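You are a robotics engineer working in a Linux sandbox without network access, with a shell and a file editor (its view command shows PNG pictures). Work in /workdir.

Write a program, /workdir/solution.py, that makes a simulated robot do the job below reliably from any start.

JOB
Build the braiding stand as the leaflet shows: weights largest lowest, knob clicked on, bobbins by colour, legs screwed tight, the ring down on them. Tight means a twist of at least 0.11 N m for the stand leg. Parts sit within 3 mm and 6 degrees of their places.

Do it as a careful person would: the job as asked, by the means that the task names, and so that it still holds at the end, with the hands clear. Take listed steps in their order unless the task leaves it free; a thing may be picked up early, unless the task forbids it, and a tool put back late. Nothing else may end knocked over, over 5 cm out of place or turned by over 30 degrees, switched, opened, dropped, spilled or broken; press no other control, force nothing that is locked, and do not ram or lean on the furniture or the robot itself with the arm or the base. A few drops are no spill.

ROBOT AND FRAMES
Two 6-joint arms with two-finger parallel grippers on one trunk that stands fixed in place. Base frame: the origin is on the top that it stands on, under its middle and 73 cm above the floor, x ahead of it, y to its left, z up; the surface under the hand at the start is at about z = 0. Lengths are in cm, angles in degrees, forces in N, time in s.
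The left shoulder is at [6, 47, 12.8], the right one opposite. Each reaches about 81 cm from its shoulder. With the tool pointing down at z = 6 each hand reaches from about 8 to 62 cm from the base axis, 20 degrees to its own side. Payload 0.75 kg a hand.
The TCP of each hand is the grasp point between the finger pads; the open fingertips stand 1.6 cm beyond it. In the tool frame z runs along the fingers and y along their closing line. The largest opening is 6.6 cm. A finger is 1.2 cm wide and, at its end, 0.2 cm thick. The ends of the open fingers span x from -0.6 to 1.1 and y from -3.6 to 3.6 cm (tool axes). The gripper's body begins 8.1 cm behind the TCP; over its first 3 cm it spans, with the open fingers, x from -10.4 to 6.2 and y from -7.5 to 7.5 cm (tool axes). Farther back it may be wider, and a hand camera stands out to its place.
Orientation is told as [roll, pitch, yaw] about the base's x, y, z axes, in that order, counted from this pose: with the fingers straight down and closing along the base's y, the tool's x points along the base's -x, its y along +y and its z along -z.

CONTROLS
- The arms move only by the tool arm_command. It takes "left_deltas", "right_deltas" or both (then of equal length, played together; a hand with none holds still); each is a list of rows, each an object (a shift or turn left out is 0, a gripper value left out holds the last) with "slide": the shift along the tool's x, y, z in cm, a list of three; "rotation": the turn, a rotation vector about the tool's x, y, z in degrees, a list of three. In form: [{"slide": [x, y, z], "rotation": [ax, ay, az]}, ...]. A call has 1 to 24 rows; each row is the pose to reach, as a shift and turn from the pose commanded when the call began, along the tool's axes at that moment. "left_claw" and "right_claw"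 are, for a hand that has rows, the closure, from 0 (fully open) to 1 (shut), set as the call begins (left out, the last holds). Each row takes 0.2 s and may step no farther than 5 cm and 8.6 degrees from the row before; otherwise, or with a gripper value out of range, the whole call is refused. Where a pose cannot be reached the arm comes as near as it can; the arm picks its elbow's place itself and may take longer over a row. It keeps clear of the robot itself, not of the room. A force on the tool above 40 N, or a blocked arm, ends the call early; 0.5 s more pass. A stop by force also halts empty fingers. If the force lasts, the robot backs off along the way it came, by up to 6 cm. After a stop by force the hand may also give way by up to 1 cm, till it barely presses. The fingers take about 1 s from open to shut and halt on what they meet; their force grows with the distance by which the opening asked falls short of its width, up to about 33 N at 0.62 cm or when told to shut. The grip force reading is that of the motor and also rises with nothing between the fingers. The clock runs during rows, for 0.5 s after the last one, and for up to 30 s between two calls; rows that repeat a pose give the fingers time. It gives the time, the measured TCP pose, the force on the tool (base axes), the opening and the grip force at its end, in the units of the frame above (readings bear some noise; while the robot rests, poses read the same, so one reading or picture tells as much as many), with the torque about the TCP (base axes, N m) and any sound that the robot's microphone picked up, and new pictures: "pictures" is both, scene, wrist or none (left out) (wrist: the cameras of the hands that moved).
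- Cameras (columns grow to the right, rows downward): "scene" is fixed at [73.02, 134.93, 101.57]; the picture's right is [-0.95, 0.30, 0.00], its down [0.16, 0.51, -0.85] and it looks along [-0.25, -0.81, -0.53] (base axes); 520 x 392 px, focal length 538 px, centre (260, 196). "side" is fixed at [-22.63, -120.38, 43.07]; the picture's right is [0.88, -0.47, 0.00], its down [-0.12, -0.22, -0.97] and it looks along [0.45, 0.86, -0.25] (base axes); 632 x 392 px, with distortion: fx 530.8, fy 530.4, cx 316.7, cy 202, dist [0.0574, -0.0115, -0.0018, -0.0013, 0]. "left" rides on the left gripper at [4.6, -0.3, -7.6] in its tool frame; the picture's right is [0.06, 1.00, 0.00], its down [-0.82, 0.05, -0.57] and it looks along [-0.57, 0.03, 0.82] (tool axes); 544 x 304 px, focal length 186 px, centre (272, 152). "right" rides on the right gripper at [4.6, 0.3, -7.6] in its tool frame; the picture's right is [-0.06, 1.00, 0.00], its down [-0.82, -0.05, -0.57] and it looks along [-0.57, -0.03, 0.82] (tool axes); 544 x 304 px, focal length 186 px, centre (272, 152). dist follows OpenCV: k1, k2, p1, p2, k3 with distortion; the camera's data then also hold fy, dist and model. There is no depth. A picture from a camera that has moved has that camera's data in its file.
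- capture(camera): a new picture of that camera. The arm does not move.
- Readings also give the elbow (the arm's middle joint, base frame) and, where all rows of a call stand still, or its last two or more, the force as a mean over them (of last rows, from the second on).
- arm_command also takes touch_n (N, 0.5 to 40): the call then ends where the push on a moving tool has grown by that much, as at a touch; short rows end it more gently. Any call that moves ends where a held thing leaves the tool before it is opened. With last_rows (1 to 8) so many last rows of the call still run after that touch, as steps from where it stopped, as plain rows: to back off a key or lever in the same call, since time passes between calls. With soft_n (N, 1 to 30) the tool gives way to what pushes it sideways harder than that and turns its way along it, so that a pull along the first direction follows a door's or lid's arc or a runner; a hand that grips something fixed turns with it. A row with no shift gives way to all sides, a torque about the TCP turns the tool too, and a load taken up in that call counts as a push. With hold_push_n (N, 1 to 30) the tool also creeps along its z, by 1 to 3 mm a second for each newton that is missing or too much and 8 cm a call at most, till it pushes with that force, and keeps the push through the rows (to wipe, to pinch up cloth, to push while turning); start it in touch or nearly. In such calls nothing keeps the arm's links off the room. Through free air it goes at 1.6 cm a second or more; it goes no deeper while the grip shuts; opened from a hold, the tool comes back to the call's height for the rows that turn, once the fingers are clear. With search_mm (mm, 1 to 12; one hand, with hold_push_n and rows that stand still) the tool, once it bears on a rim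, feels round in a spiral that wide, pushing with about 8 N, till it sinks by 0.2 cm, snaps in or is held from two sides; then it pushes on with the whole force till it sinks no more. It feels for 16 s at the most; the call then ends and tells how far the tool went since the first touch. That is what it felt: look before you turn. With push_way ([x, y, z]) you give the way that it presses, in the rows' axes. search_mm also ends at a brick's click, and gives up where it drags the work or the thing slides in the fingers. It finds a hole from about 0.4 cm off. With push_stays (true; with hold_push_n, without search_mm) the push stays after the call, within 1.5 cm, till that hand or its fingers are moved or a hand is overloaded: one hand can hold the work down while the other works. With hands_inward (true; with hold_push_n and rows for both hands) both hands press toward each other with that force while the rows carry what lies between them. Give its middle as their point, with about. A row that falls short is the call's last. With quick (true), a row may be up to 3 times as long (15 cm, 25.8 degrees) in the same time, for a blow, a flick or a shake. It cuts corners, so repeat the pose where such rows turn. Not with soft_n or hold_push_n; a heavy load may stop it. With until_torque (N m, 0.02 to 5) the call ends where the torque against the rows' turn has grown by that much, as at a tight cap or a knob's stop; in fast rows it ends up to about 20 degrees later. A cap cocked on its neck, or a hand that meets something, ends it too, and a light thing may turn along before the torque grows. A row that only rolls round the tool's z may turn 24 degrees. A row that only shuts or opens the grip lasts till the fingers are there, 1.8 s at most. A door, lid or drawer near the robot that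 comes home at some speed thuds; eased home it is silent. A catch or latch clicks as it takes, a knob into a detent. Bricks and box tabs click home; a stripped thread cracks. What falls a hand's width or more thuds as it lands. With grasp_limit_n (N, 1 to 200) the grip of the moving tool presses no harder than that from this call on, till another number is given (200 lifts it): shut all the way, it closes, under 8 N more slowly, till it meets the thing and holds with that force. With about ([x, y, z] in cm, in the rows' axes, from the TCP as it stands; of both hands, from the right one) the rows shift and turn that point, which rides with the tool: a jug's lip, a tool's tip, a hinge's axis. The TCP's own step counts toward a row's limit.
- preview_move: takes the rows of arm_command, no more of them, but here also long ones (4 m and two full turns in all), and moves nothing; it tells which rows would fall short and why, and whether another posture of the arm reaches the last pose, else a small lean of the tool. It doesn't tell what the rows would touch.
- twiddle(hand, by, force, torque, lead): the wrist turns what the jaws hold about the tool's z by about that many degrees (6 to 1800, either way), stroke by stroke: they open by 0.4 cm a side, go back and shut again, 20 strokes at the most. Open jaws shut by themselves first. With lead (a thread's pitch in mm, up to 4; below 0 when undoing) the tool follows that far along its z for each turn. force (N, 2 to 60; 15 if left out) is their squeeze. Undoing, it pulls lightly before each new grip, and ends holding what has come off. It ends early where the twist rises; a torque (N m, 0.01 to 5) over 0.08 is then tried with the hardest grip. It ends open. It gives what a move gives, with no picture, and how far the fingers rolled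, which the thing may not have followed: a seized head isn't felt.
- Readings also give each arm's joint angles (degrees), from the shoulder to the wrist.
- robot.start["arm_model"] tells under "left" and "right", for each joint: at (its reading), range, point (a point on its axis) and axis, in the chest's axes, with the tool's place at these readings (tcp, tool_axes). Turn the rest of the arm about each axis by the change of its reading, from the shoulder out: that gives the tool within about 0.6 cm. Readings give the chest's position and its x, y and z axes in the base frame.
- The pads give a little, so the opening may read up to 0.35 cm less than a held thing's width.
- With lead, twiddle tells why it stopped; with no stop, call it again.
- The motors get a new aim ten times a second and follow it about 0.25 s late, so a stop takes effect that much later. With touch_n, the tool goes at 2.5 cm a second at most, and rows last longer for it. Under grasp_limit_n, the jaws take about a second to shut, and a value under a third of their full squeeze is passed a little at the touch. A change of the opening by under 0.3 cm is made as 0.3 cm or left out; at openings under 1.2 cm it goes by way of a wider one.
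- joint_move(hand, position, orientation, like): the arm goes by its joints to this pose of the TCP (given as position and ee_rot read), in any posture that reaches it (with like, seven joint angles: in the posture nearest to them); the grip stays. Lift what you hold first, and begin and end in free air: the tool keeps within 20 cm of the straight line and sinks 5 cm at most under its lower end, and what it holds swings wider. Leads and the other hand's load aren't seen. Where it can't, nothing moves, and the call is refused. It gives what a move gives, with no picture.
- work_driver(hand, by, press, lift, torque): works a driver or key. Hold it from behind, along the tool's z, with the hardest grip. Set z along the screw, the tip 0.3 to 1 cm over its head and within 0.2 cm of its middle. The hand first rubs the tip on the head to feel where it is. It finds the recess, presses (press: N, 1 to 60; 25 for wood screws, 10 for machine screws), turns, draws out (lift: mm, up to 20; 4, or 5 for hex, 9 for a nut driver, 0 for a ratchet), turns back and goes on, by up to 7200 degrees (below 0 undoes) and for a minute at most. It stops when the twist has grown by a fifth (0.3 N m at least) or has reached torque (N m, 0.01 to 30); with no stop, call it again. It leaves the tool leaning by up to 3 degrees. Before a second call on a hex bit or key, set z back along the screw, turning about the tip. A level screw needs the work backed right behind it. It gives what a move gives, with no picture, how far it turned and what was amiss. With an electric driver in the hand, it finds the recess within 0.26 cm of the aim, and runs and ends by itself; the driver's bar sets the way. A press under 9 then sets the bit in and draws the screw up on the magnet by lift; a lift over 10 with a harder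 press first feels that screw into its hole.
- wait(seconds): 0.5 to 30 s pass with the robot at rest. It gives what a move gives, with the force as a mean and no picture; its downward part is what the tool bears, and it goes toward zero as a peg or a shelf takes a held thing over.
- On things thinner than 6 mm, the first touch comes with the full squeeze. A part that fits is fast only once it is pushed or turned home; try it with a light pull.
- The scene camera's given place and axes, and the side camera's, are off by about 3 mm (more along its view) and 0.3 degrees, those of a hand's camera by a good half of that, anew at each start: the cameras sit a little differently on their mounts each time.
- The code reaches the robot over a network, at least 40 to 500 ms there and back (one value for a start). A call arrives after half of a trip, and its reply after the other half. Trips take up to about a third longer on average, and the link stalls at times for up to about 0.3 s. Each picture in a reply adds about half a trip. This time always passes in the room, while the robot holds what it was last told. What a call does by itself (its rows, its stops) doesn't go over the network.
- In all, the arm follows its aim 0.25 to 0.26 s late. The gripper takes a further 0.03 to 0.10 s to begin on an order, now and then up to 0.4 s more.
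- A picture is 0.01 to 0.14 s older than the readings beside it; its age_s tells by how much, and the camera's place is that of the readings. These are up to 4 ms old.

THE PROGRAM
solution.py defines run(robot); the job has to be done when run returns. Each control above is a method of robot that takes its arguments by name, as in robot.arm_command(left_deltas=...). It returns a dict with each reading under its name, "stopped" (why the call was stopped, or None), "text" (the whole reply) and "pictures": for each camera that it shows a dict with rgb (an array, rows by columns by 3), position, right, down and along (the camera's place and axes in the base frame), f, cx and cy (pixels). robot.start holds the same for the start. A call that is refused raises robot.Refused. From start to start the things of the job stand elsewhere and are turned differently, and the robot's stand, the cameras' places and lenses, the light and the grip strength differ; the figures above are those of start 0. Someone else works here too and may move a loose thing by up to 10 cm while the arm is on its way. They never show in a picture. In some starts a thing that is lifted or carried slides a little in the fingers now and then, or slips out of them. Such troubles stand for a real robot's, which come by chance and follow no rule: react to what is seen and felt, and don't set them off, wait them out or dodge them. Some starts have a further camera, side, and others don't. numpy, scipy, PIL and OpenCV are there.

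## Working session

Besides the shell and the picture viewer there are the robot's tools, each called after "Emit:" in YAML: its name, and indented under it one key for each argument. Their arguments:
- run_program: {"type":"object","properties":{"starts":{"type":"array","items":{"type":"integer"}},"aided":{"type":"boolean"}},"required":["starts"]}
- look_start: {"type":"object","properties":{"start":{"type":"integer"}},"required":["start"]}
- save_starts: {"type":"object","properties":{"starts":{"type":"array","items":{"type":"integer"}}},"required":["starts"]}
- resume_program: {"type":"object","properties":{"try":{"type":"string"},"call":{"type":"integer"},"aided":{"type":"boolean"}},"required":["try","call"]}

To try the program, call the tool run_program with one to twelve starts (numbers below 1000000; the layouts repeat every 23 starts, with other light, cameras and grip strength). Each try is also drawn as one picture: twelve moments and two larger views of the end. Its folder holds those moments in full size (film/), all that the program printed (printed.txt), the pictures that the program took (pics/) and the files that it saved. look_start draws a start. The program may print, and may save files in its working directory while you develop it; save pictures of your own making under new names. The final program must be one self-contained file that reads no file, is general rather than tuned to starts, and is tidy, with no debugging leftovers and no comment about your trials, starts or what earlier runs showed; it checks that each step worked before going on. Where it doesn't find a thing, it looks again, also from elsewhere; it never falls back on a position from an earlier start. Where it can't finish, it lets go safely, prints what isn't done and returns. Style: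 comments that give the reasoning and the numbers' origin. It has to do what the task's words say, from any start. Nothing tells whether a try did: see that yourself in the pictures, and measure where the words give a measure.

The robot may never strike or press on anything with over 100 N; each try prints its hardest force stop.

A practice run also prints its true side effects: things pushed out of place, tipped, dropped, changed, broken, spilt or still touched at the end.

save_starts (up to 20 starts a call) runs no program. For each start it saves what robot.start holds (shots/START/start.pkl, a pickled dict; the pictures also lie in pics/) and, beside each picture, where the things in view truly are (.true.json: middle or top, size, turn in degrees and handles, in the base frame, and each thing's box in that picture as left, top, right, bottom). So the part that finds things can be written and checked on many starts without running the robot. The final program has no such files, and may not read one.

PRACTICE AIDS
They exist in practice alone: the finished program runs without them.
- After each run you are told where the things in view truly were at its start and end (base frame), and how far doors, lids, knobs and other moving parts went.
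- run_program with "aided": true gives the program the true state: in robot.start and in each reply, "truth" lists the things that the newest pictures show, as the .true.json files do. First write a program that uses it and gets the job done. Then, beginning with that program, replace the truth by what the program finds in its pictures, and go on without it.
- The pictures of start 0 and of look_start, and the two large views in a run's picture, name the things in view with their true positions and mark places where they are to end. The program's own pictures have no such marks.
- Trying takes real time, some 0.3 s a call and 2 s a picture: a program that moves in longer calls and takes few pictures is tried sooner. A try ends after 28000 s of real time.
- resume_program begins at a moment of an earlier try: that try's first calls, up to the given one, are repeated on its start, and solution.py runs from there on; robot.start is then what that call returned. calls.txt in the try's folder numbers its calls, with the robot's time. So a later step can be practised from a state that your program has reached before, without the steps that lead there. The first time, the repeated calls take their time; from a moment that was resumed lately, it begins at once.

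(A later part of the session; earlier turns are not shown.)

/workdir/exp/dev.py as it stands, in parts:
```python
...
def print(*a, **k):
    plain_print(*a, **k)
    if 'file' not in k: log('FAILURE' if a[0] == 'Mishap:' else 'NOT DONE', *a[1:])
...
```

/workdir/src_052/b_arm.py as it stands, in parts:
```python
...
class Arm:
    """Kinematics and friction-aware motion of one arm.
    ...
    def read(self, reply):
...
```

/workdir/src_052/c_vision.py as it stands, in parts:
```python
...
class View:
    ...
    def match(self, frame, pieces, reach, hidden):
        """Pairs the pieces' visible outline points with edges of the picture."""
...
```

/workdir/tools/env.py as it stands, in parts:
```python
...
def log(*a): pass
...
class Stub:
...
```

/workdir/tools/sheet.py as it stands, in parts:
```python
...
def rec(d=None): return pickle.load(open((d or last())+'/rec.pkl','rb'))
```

```bash
cd /workdir && python3 - <<'E'
exec(open('/workdir/tools/env.py').read())
r=rec('runs/052_start341')
for i in range(833,847):
    n,kw,rp=r['calls'][i]
    if n!='arm_command': print(i+1,n); continue
    print(i+1,len(kw.get('left_deltas',[])),np.array(rp['left_position']),np.array(rp['left_joint angles']),np.array(rp['left_elbow']),np.array(rp['left_contact_force']),rp['time'],np.array(kw['left_deltas'][-1]['rotation']) if 'left_deltas' in kw else '')
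    if rp['stopped']:
        print('    rot',[round(x['rotation'][2]) for x in kw['left_deltas']]); print('    slide',[np.round(x['slide']).tolist() for x in kw['left_deltas'][::3]])
E
cat src/g_plan.py | sed -n 1,125p; sed -n 140,200p src/b_arm.py
```

```text
834 4 [36.38 -1.3  19.29] [ 56.3  51.4   0.   14.7   4.4 106.8   0. ] [21.  24.4 26.9] [-3.3  6.6 15.9] 1538.3 [ 0.02  1.14 -0.08]
835 2 [36.45 -1.38 18.48] [ 56.4  54.1   0.   11.    4.4 108.7   0.1] [21.42 23.9  25.62] [ 0.5 -1.4 -2.5] 1539.4 [-0.04 -3.34  0.45]
836 3 [36.29 -1.25 20.13] [ 56.3  56.3   0.    3.    4.7 112.3   1.5] [21.7  23.5  24.51] [  7.5 -11.7   3.4] 1540.8 [ 0.1  -5.82 -0.6 ]
837 24 [52.71 41.65 36.34] [  3.7  38.2   0.    1.9   8.5 126.8   5.9] [29.2  45.5  32.69] [-4.4  1.3 -6.8] 1546.9 [-10.25   4.07 -55.08]
    rot [0, 0, 0, 0, -2, -3, -5, -7, -10, -13, -16, -19, -22, -26, -30, -33, -37, -40, -44, -47, -49, -52, -54, -55]
    slide [[-1.0, 0.0, 0.0], [-0.0, -0.0, -1.0], [2.0, 4.0, -3.0], [5.0, 11.0, -7.0], [12.0, 17.0, -11.0], [20.0, 22.0, -15.0], [28.0, 23.0, -17.0], [34.0, 23.0, -18.0]]
838 9 [51.52 41.79 40.56] [  3.6  32.7   0.    3.2   8.1 123.3   5.3] [27.19 45.7  34.81] [ 3.3 -0.1  6.6] 1548.2 [  1.78 -24.37   1.57]
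839 joint_move
840 12 [51.1  45.24 39.81] [ -0.9  33.9   0.    1.9   8.9 126.8   5.3] [27.7  47.32 34.4 ] [-4.7  0.1 -8. ] 1553.2 [-3.66 17.05 -4.7 ]
    rot [0, 0, 0, -1, -2, -3, -3, -4, -4, -4, -5, -5]
    slide [[-0.0, -0.0, -3.0], [3.0, 1.0, -3.0], [12.0, 3.0, 1.0], [19.0, 4.0, 3.0]]
841 9 [48.95 44.98 50.32] [ -1.4  23.1   0.    1.9   9.6 113.8   5.3] [23.31 47.41 38.01] [ 2.6 -0.1 -1. ] 1555.8 [  1.6  -25.91   1.63]
842 joint_move
843 21 [30.04  8.96 35.63] [55.9 10.5  0.  53.4  4.2 96.5 -0.8] [12.4  37.59 41.19] [ 5.5 -8.1  7.7] 1562.0 [27.36 26.28 48.  ]
844 capture
845 4 [23.67  6.27 35.38] [ 65.2  16.6   0.   43.3   3.1 108.    8.2] [12.   33.99 39.77] [-2.7  7.8 -7.2] 1564.3 [ 0.85  9.15 -0.48]
846 capture
847 22 [34.   45.87 29.11] [ -1.2 -15.9   0.   94.9   4.9  98.1   0.2] [ 3.5  46.99 43.3 ] [ 6.2 -0.1  4. ] 1570.2 [ -8.18   2.62 -58.12]
# ---------------------------------------------------------------- keeping clear and in reach

# Obstacles are upright cylinders (x, y, radius, top). These are the robot's own post and the arms' feet,
# with the room that it keeps around them according to preview_move.
ROBOT = ([(-1, 0, 6.5, 11), (-6, 0, 5, 99)]
         + [(5.8, y, radius, top) for y in (-47, 47) for radius, top in ((11, 8.8), (9.5, 12.3), (6.5, 18))])
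FINGERTIPS = np.array([0, 0, TIP])
YAWS = np.arange(0, 360, 15)
BLOCKED = 22        # the cost at which the hand would begin to press on an obstacle; see `crowding`


def hand_points(width):
    """Points on the hand's outside in the tool's frame, from its data sheet and its own pictures."""
    finger = []
    for z in np.linspace(TIP, -7, 9):
        root = min(1, (TIP - z) / 5.9)
        finger.append(box(np.array([-1, 0, 1]) * (.6 + 2.2 * root), width / 2 + np.array([0, .2 + 2.4 * root]), (z,)))
    finger = np.vstack(finger)
    rail = box((-2.2, 2.2), np.linspace(-7.5, 7.5, 11), (-7.5,))
    camera = box((4.2, 6.2), (-1, 1), (-7.6,))
    housing = box((-11, -9, -7, -5), (-2.3, 0, 2.3), (-8.3, -12.5))
    return np.vstack([finger, finger * [1, -1, 1], rail, camera, housing, lathe([(3.5, -13), (3.5, -20)], sides=8)])


def crowding(tool, points, obstacles):
    """A cost that begins 2 cm from an obstacle and grows steeply under 0.5 cm."""
    at = carry(tool, points)
    near = obstacles[(norm(obstacles[:, :2] - tool[:2, 3], axis=1) < obstacles[:, 2] + 20)
                     & (obstacles[:, 3] > at[:, 2].min() - 2)]
    gaps = np.maximum(cdist(at[:, :2], near[:, :2]) - near[:, 2], at[:, 2:] - near[:, 3]).min(0)
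    return .5 * (np.maximum(2 - np.sort(gaps)[:3], 0) ** 2).sum() + 30 * max(.5 - gaps.min(initial=1), 0)


def strain(arm, tool):
    """A cost for postures that work badly: a stretched elbow or a straight wrist magnify all errors."""
    if arm.margin(tool) < 2:
        return np.inf
    q = arm.readings_for(tool)
    return (max(0, 55 - q[2]) / 12) ** 2 + (max(0, 30 - q[4]) / 10) ** 2 + (q[5] / 170) ** 2


def stance_costs(arm, kind, hold, frames, rise, obstacles):
    """For each frame, the cost of holding a part there and of hovering over it."""
    points, costs = hand_points(kind.opening), []
    for frame in frames:
        tool = frame @ hold
        cost = max(strain(arm, raised(tool, rise)), strain(arm, tool))
        if cost == np.inf or carry(tool, points[points[:, 2] < -5])[:, 2].min() < .8:   # its body on the table
            costs.append(np.inf)
        else:       # best is an upright hand, with both fingertips at one height and the camera low
            costs.append(cost + crowding(tool, points, obstacles)
                         + ((180 - tilt_of(tool)) / 20) ** 2 + (tool[2, 1] / .14) ** 2 + 5 * max(0, tool[2, 0]))
    return np.array(costs)


def set_downs(kind, hold, target):
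    """For each of YAWS, the frame in which a part so held is let go at an upright target.

    The hand can lean by 52 degrees before its camera nears the table. A part that was taken from its
    side is then still tipped by up to 25; it rights itself from up to 41.
    """
    tip = turn(max(0, 180 - tilt_of(hold) - 52) * hold[:3, 1])
    if kind.stays_lying(hold):
        tip = TOOL_DOWN @ hold[:3, :3].T
    return [kind.resting(target[:3, 3], target[:3, :3] @ rot_z(yaw) @ tip) for yaw in YAWS]


def set_down_costs(arm, kind, hold, frames, rise, obstacles):
    """Like `stance_costs`; a part that stays lying also has to lie so that the hand can then stand it up."""
    costs = stance_costs(arm, kind, hold, frames, rise, obstacles)
    if kind.stays_lying(hold):
        costs += stance_costs(arm, kind, kind.side_grasps(90)[0], map(kind.settled, frames), 3, obstacles)
    return costs


class Move:
    """A way to carry a part: the arm, the tool's pose in the part's frame, and that frame at both ends."""

    def __init__(self, cost=np.inf, arm=None, hold=None, source=None, target=None):
        self.cost, self.arm, self.hold, self.source, self.target = cost, arm, hold, source, target


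def best_move(arms, kind, frame, target, rise, obstacles):
    """The cheapest Move between two frames; `rise` is how far over the target the part must hover."""
    best = Move()
    # Round parts may be turned at will; the ring's holes only line up at each quarter turn.
    allowed = (YAWS[:, None] - YAWS) % 90 == 0 if kind is RING else True
    for arm, source in product(arms, kind.ends(frame)):
        sources = [source @ pose(axes=rot_z(yaw)) for yaw in YAWS]
        for hold in kind.grasps + kind.side_grasps(tilt_of(source)):
            if target[2, 3] > 0 and 180 - tilt_of(hold) > STEEP:
                continue
            # A part that stays lying still has to be stood up by a further move.
            taking = stance_costs(arm, kind, hold, sources, 3, obstacles) + 14 * kind.stays_lying(hold)
            if taking.min() >= best.cost:
                continue
            targets = set_downs(kind, hold, target)
            leaving = set_down_costs(arm, kind, hold, targets, rise, obstacles)
            costs = np.where(allowed, taking[:, None] + leaving, np.inf)
            i, k = np.unravel_index(costs.argmin(), costs.shape)
            if costs[i, k] < best.cost:
                spin = pose(axes=rot_z(YAWS[i]))
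                best = Move(costs[i, k], arm, spin @ hold, source, targets[k] @ spin.T)
    return best


def within_reach(arm, tool, pivot):
    """Tilts a pose toward the shoulder, about a point of the tool, till the arm can reach it."""
    foot = carry(tool, pivot)
    tilt = pose(foot, turn(-1.5 * np.cross(UP, heading(bearing(foot - arm.shoulder))))) @ pose(-foot)
    for _ in range(35):
        q = arm.readings_for(tool)
        if q[2] > 27 and q[4] < 118:
            break
        tool = tilt @ tool
    return tool


def plumb_line(arm, tool, heights):
    """Joint readings that hold the tool at these heights over a pose, as upright as reach allows."""
    pivot = arm.held[:3, 3] if arm.load else FINGERTIPS
    return [arm.readings_for(within_reach(arm, raised(tool, height), pivot)) for height in heights]


def find_route(arm, goal, obstacles, lift):
        Each aim leads its reading by the friction in the direction of travel, so all joints set
        off together and the tool keeps to the path. Joints that stay rest mid-band.
        """
        start, aims = self.q.copy(), []
        way = np.zeros(6)
        for before, q in zip([start] + path[:-1], path):
            way = np.where(abs(q - before) > .02, np.sign(q - before), way)
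            aims.append(q + self.middle + way * self.FRICTION)
        self.send(aims)
        # The arm's weight shifts the bands as it moves, by about a degree in 50 cm.
        self.middle_doubt += (.02 * norm(self.chain(self.q)[0][:3, 3] - self.chain(start)[0][:3, 3])) ** 2
        if free:
            self.learn_bands(way, abs(self.q - start) > .2)

    def learn_bands(self, way, moved):
        """Where a joint came to rest in free air tells where its friction band now lies."""
        self.middle_doubt += .07 ** 2
        # The motors' aim scatters by about 0.07 cm at the tool, which is much for a stretched elbow.
        scatter = .07 * norm(np.linalg.pinv(self.chain(self.q)[1])[:, :3], axis=1)
        gain = moved * self.middle_doubt / (self.middle_doubt + .12 ** 2 + scatter ** 2)
        self.middle += gain * (self.aim - self.q - way * self.FRICTION - self.middle)
        self.middle_doubt *= 1 - gain

    def relax(self):
        """Takes the push off whatever the tool touches."""
        self.send([self.q + self.middle] * 2)

    def renew_aim(self):
        """After a stop the robot's aim is known only roughly; joint_move gives it an exact one."""
        if not self.aim_known:
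            self.aim = self.q + self.middle
            at = self.chain(self.aim)[0]
            angles = Rotation.from_matrix(at[:3, :3] @ TOOL_DOWN).as_euler('xyz', degrees=True)
            with suppress(self.robot.Refused):
                self.read(self.robot.joint_move(hand=self.side, position=at[:3, 3].tolist(),
                                                orientation=angles.tolist(),
                                                like=self.reply[self.side + '_joint angles']))
                self.aim_known = True

    def tour(self, stops, pace=3.5, free=True):
        """Moves through joint readings at up to `pace` cm a row, easing in and out."""
        fine = np.vstack([np.linspace(a, b, 6, endpoint=False) for a, b in zip([self.q] + stops, stops)]
                         + stops[-1:])
        poses = [self.chain(q)[0] for q in fine]
        steps = np.array([difference(b, a) for a, b in zip(poses, poses[1:])])
        rows = np.maximum(norm(steps[:, :3], axis=1) / pace, norm(steps[:, 3:], axis=1) / 7.5)
        rows = np.r_[0, np.cumsum(rows + 1e-6)]
        count = int(rows[-1] * np.pi / 2) + 1       # the easing's peak speed is pi / 2 of its mean
        times = rows[-1] * (1 - np.cos(np.pi * np.arange(1, count + 1) / count)) / 2
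        self.follow(list(np.array([np.interp(times, rows, joint) for joint in fine.T]).T), free)

    def straight(self, goal, pace=2., free=True):
        start = self.tool()
        change = difference(goal, start)
        self.tour([self.readings_for(displaced(start, change * t)) for t in (.25, .5, .75, 1)], pace, free)

    def slopes_at(self, point):
        """Where a point of the tool is, and how it and the tool's yaw change with each joint."""
        tool, jacobian = self.tool(), self.chain(self.q + self.joint_errors(self.q, self.errors))[1]
        swing = np.radians(np.cross(jacobian[3:].T, tool[:3, :3] @ point)).T
        return carry(tool, point), np.vstack([jacobian[:3] + swing, jacobian[5]])
```

View /workdir/runs/052_start341/film.png

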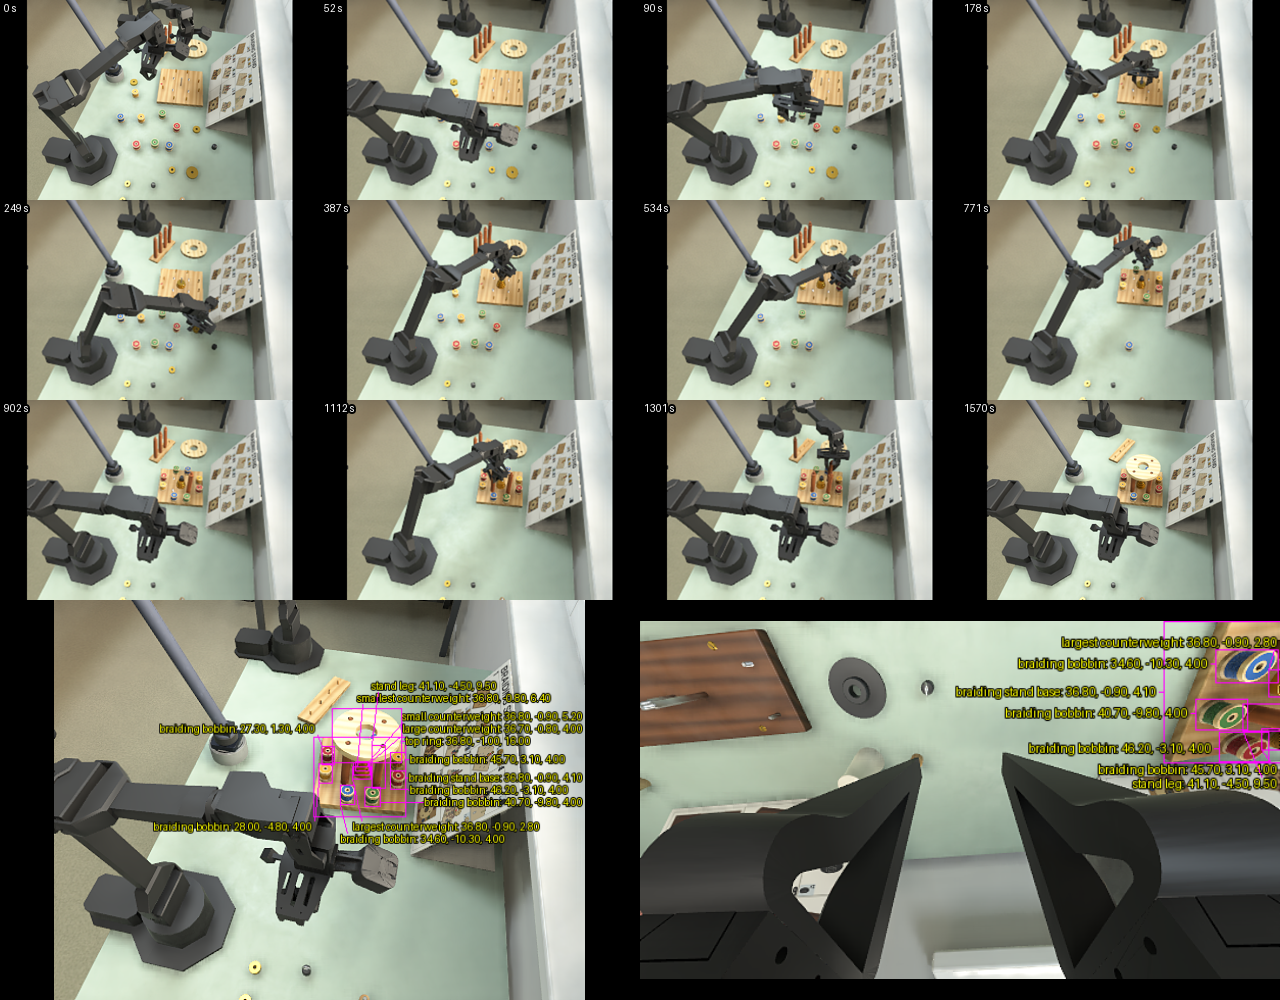

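```bash
cd /workdir && python3 - <<'E'
exec(open('/workdir/tools/env.py').read())
r=rec('runs/052_start341')
print(Arm(Stub(r['start']),'left').crook)
for i in range(812,836):
    n,kw,rp=r['calls'][i]
    if n!='arm_command': print(i+1,n); continue
    print(i+1,len(kw.get('left_deltas',[])),np.array(rp['left_position']),np.array(rp['left_joint angles'])[[0,1,3,4,5,6]])
for d in sorted(glob.glob('runs/05[12]_start*')+glob.glob('runs/04[012]_start*')):
    r=rec(d); m=min((rp[s+'_joint angles'][3],i+1,s) for i,(n,kw,rp) in enumerate(r['calls']) if n=='arm_command' for s in ('left','right') if s+'_deltas' in kw)
    if m[0]<24:
        L=[l for l in open(d+'/log.txt') if re.match(r'\s*\d+ (INSTALL|TIGHTEN)',l) and int(l.split()[0])<=m[1]] if (re:=__import__('re')) else 0
        print(d[5:],m,len(r['calls']),L[-1][:30].strip() if L else '')
E
sed -n 125,170p src/g_plan.py; sed -n 200,285p src/b_arm.py
```

```text
11.2272908814303
813 2 [31.55  1.   18.36] [ 57.2  32.1  52.4  10.   90.6 -60.4]
814 2 [31.56  1.   18.25] [ 57.2  32.3  52.2  10.   90.9 -60.3]
815 2 [31.57  1.01 18.15] [ 57.2  32.4  52.2  10.   90.9 -60.3]
816 2 [31.57  1.01 18.03] [ 57.2  32.6  52.2   9.9  91.  -60.2]
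817 2 [31.57  1.   18.02] [ 57.2  32.7  51.9   9.9  91.2 -60.2]
818 2 [31.58  0.99 18.02] [ 57.2  32.7  51.9   9.9  91.2 -60.2]
819 2 [31.57  1.03 18.06] [ 57.1  32.7  51.9  10.   91.3 -60.3]
820 capture
821 2 [31.58  1.01 18.07] [ 57.1  32.7  51.8  10.   91.3 -60.3]
822 3 [31.58  0.99 18.08] [ 57.1  32.7  51.8  10.   91.3 -60.3]
823 3 [31.57  1.08 21.24] [ 57.1  33.5  44.4  10.   97.4 -59.7]
824 13 [36.29 -0.96 22.35] [56.1 39.8 31.4  4.7 95.7 -0.2]
825 2 [36.37 -1.06 20.74] [ 56.2  48.6  17.3   4.3 105.4   0.2]
826 5 [36.41 -1.25 19.26] [ 56.4  50.   17.4   4.3 105.3   0.6]
827 5 [36.34 -1.26 19.38] [ 56.4  50.6  16.    4.4 106.2   0.5]
828 3 [36.32 -1.24 19.87] [ 56.4  49.7  16.8   4.4 105.6   0.5]
829 9 [36.24 -1.11 20.3 ] [ 56.4  49.5  16.4   4.5 106.2   0.1]
830 4 [36.28 -1.14 20.27] [ 56.4  50.5  14.4   4.4 107.1   0.2]
831 4 [36.35 -1.21 19.28] [ 56.4  50.7  16.    4.2 106.4   0.2]
832 2 [36.34 -1.22 19.25] [ 56.3  50.6  16.3   4.4 106.2   0.1]
833 2 [36.37 -1.28 19.3 ] [ 56.3  52.3  12.9   4.4 107.8   0.1]
834 4 [36.38 -1.3  19.29] [ 56.3  51.4  14.7   4.4 106.8   0. ]
835 2 [36.45 -1.38 18.48] [ 56.4  54.1  11.    4.4 108.7   0.1]
836 3 [36.29 -1.25 20.13] [ 56.3  56.3   3.    4.7 112.3   1.5]
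040_start138 (15.0, 916, 'left') 925 875 INSTALL ring [ 0.   0.  1
040_start140 (21.1, 776, 'left') 783 740 INSTALL ring [ 0.   0.  1
040_start144 (14.2, 855, 'left') 869 819 INSTALL ring [ 0.   0.  1
041_start149 (12.1, 845, 'left') 851 806 INSTALL ring [ 0.   0.  1
041_start150 (23.9, 848, 'left') 853 804 INSTALL ring [ 0.   0.  1
041_start153 (14.8, 850, 'left') 856 805 INSTALL ring [ 0.   0.  1
041_start158 (20.1, 834, 'left') 840 786 INSTALL ring [ 0.   0.  1
042_start161 (17.8, 816, 'left') 822 768 INSTALL ring [ 0.   0.  1
042_start162 (13.1, 857, 'left') 860 802 INSTALL ring [ 0.   0.  1
042_start167 (12.0, 849, 'left') 855 803 INSTALL ring [ 0.   0.  1
042_start181 (21.5, 827, 'left') 839 767 INSTALL ring [ 0.   0.  1
051_start333 (16.2, 859, 'left') 864 815 INSTALL ring [ 0.   0.  1
051_start34 (20.4, 1162, 'left') 1167 1121 INSTALL ring [ 0.   0.  1
051_start347 (15.8, 863, 'left') 870 823 INSTALL ring [ 0.   0.  1
051_start351 (21.7, 810, 'left') 818 767 INSTALL ring [ 0.   0.  1
051_start357 (17.7, 856, 'left') 859 806 INSTALL ring [ 0.   0.  1
051_start374 (23.9, 928, 'left') 941 853 INSTALL ring [ 0.   0.  1
051_start392 (22.6, 874, 'left') 880 828 INSTALL ring [ 0.   0.  1
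052_start314 (22.7, 834, 'left') 839 786 INSTALL ring [ 0.   0.  1
052_start322 (12.7, 853, 'left') 863 811 INSTALL ring [ 0.   0.  1
052_start341 (1.9, 837, 'left') 847 788 INSTALL ring [ 0.   0.  1
def find_route(arm, goal, obstacles, lift):
    """Joint readings that lead up by at least `lift`, across and down to a goal, clear of obstacles."""
    points = hand_points(arm.width)
    if arm.load:
        points = np.vstack([points, carry(arm.held, arm.load.points)])

    def cost(q):
        return crowding(arm.tool(q), points, obstacles) + 100 * ((q < arm.LOW - 3) | (q > arm.HIGH + 3)).any()

    def column(tool):
        stops = plumb_line(arm, tool, heights)
        return stops, np.cumsum([cost(q) for q in stops]) + .1 * heights

    heights = np.arange(0, 25, 2.)
    (up, up_costs), (down, down_costs) = column(arm.tool()), column(goal)
    pairs = [(i, k) for i in (0, 1, 2, 3, 5, 7, 9, 12) for k in (0, 1, 2, 3, 5, 7, 9, 12) if heights[i] >= lift]
    least, route = np.inf, None
    for i, k in sorted(pairs, key=lambda pair: up_costs[pair[0]] + down_costs[pair[1]]):
        a, b = up[i], down[k]
        # Straight across in joint space, or with the waist turning first or last.
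        for detour, bends in ((0, [a, b]), (1, [a, np.r_[b[0], a[1:]], b]), (1, [a, np.r_[a[0], b[1:]], b])):
            total = up_costs[i] + down_costs[k] + detour
            for first, second in zip(bends, bends[1:]):
                step = difference(arm.chain(second)[0], arm.chain(first)[0])
                count = 3 + int(norm(step[:3]) / 1.5 + abs(second - first)[5] / 10)
                for q in np.linspace(first, second, count)[1:-1]:
                    total += cost(q) if total < least else 0
            if total < least:
                least, route = total, up[1:i + 1] + bends[1:-1] + down[k::-1]
    log('  route %.1f' % least, len(route))  #D
    return route


def gaze(arm, target, distance, yaw):
    """A pose that shows a place in the middle of the strip which the fingers leave free."""
    for lean in range(0, 50, 5):
        axes = tool_axes(yaw, lean)
        tool = pose(target - distance * axes @ rot_y(-9) @ UP - axes @ arm.lens()[:3, 3], axes)
        if arm.margin(tool) > 5:
            return tool
    return None


        return carry(tool, point), np.vstack([jacobian[:3] + swing, jacobian[5]])

    def nudge(self, rise, free=False):
        """Raises or lowers the tool by the shoulder alone: the other joints stick, so it cannot stray."""
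        change = rise / self.chain(self.q)[1][2, 1]
        way, start, aim = np.sign(change), self.q[1], self.aim.copy()
        edge = self.q[1] + self.middle[1] + way * self.FRICTION[1]
        aim[1] = way * max(way * edge, way * aim[1]) + change
        self.send(list(np.linspace(self.aim, aim, 3 + int(abs(aim[1] - self.aim[1]) / .4))[1:]))
        if free and abs(self.q[1] - start) > .2:
            self.learn_bands(way, np.eye(6)[1])

    def dither(self, change):
        """Shakes the wrist's three joints to rest at changed readings.

        From rest these joints stick and then jump by half a degree. A dying shake lands within
        0.15 degrees instead, and mid-band, where they stay put while the shoulder moves.
        """
        wrist = np.array([0, 0, 0, 1, 1, .5])
        waist, middle = self.q[0], self.q + np.r_[0, 0, 0, change] + self.middle
        self.send([middle + wrist * swing for swing in (1.2, 1.2, -.9, -.9, .6, .6, -.35, -.35, 0)])
        # The waist should have stayed; if it crept along, its aim lay beyond its band.
        crept = np.sign(self.q[0] - waist) * (abs(self.q[0] - waist) > .08)
        self.middle_doubt[0] += (self.q[0] - waist) ** 2
        self.learn_bands(crept * np.eye(6)[0], np.array([abs(crept), 0, 1, 1, 1, 1]))

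    def poise(self, goal, point, gap, slack):
        """Hovers `gap` over a goal, so that a nudge down lands a point of the tool within `slack`."""
        target, shaken, coarse = carry(goal, point), False, 0
        for round_ in range(14):
            here, slopes = self.slopes_at(point)
            over = here[2] - target[2]
            miss = (target - here + slopes[:3, 1] / slopes[2, 1] * over)[:2]
            log('   poise %.2f %.2f' % (norm(miss), over))  #D
            if max(norm(miss), norm(difference(goal, self.tool())[3:5]) / 8) > .4 + .1 * coarse:
                self.follow([self.readings_for(goal) + np.eye(6)[1] * gap / slopes[2, 1]])
                shaken, coarse = False, coarse + 1
            elif not -.3 < over - gap < .4:
                self.nudge(gap - over, free=True)
            elif norm(miss) > slack + .012 * round_ or not shaken:
                yaw = difference(goal, self.tool())[5]
                self.dither(np.linalg.solve(slopes[[0, 1, 3], 3:], [*miss, yaw]).clip(-4, 4))
                shaken = True
            else:
                return

    def sink(self, point, height):
        """Nudges down till a point of the tool is under a height or bears on something.

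        Two nudges without headway press with about 10 N; a part slides in the fingers at 20 N.
        """
        level, stalls = self.slopes_at(point)[0][2], 0
        while level > height and stalls < 2:
            self.nudge(-.3)
            before, level = level, self.slopes_at(point)[0][2]
            stalls = 2 if self.force[2] > 20 else stalls + 1 if before - level < .07 else 0
            log('   sink %.2f F %.0f' % (level, self.force[2]))  #D
        return level <= height

    def press(self, force):
        """Presses harder, some 4 N a nudge, till a catch snaps or the force is reached."""
        with suppress(Failure):     # the robot's own stop at 40 N may end it too
            for _ in range(8):
                if 'snap' not in self.heard and self.force[2] < force:
                    self.nudge(-.3)
                    log('   press', self.tool()[2, 3], self.force, self.heard)  #D

    def grip(self, width):
        """Opens or shuts to a width; zero squeezes with the full force."""
        width = min(width, OPEN)
        if abs(self.width - width) > .15 or width == 0:
            rows = 3 + int(abs(self.width - width) * .8)
            self.send([self.aim] * rows, **{self.side + '_claw': 1 - width / OPEN})

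    def has_lost_load(self):
        return self.width < self.load.width - .9 or 'left the tool' in str(self.reply['stopped'])

    def look(self):
        picture = self.robot.capture(camera=self.side)['pictures'][self.side]
        self.q = self.refined(self.q, camera_pose(picture) @ inverse(self.mount))
        return View(picture, self)
```

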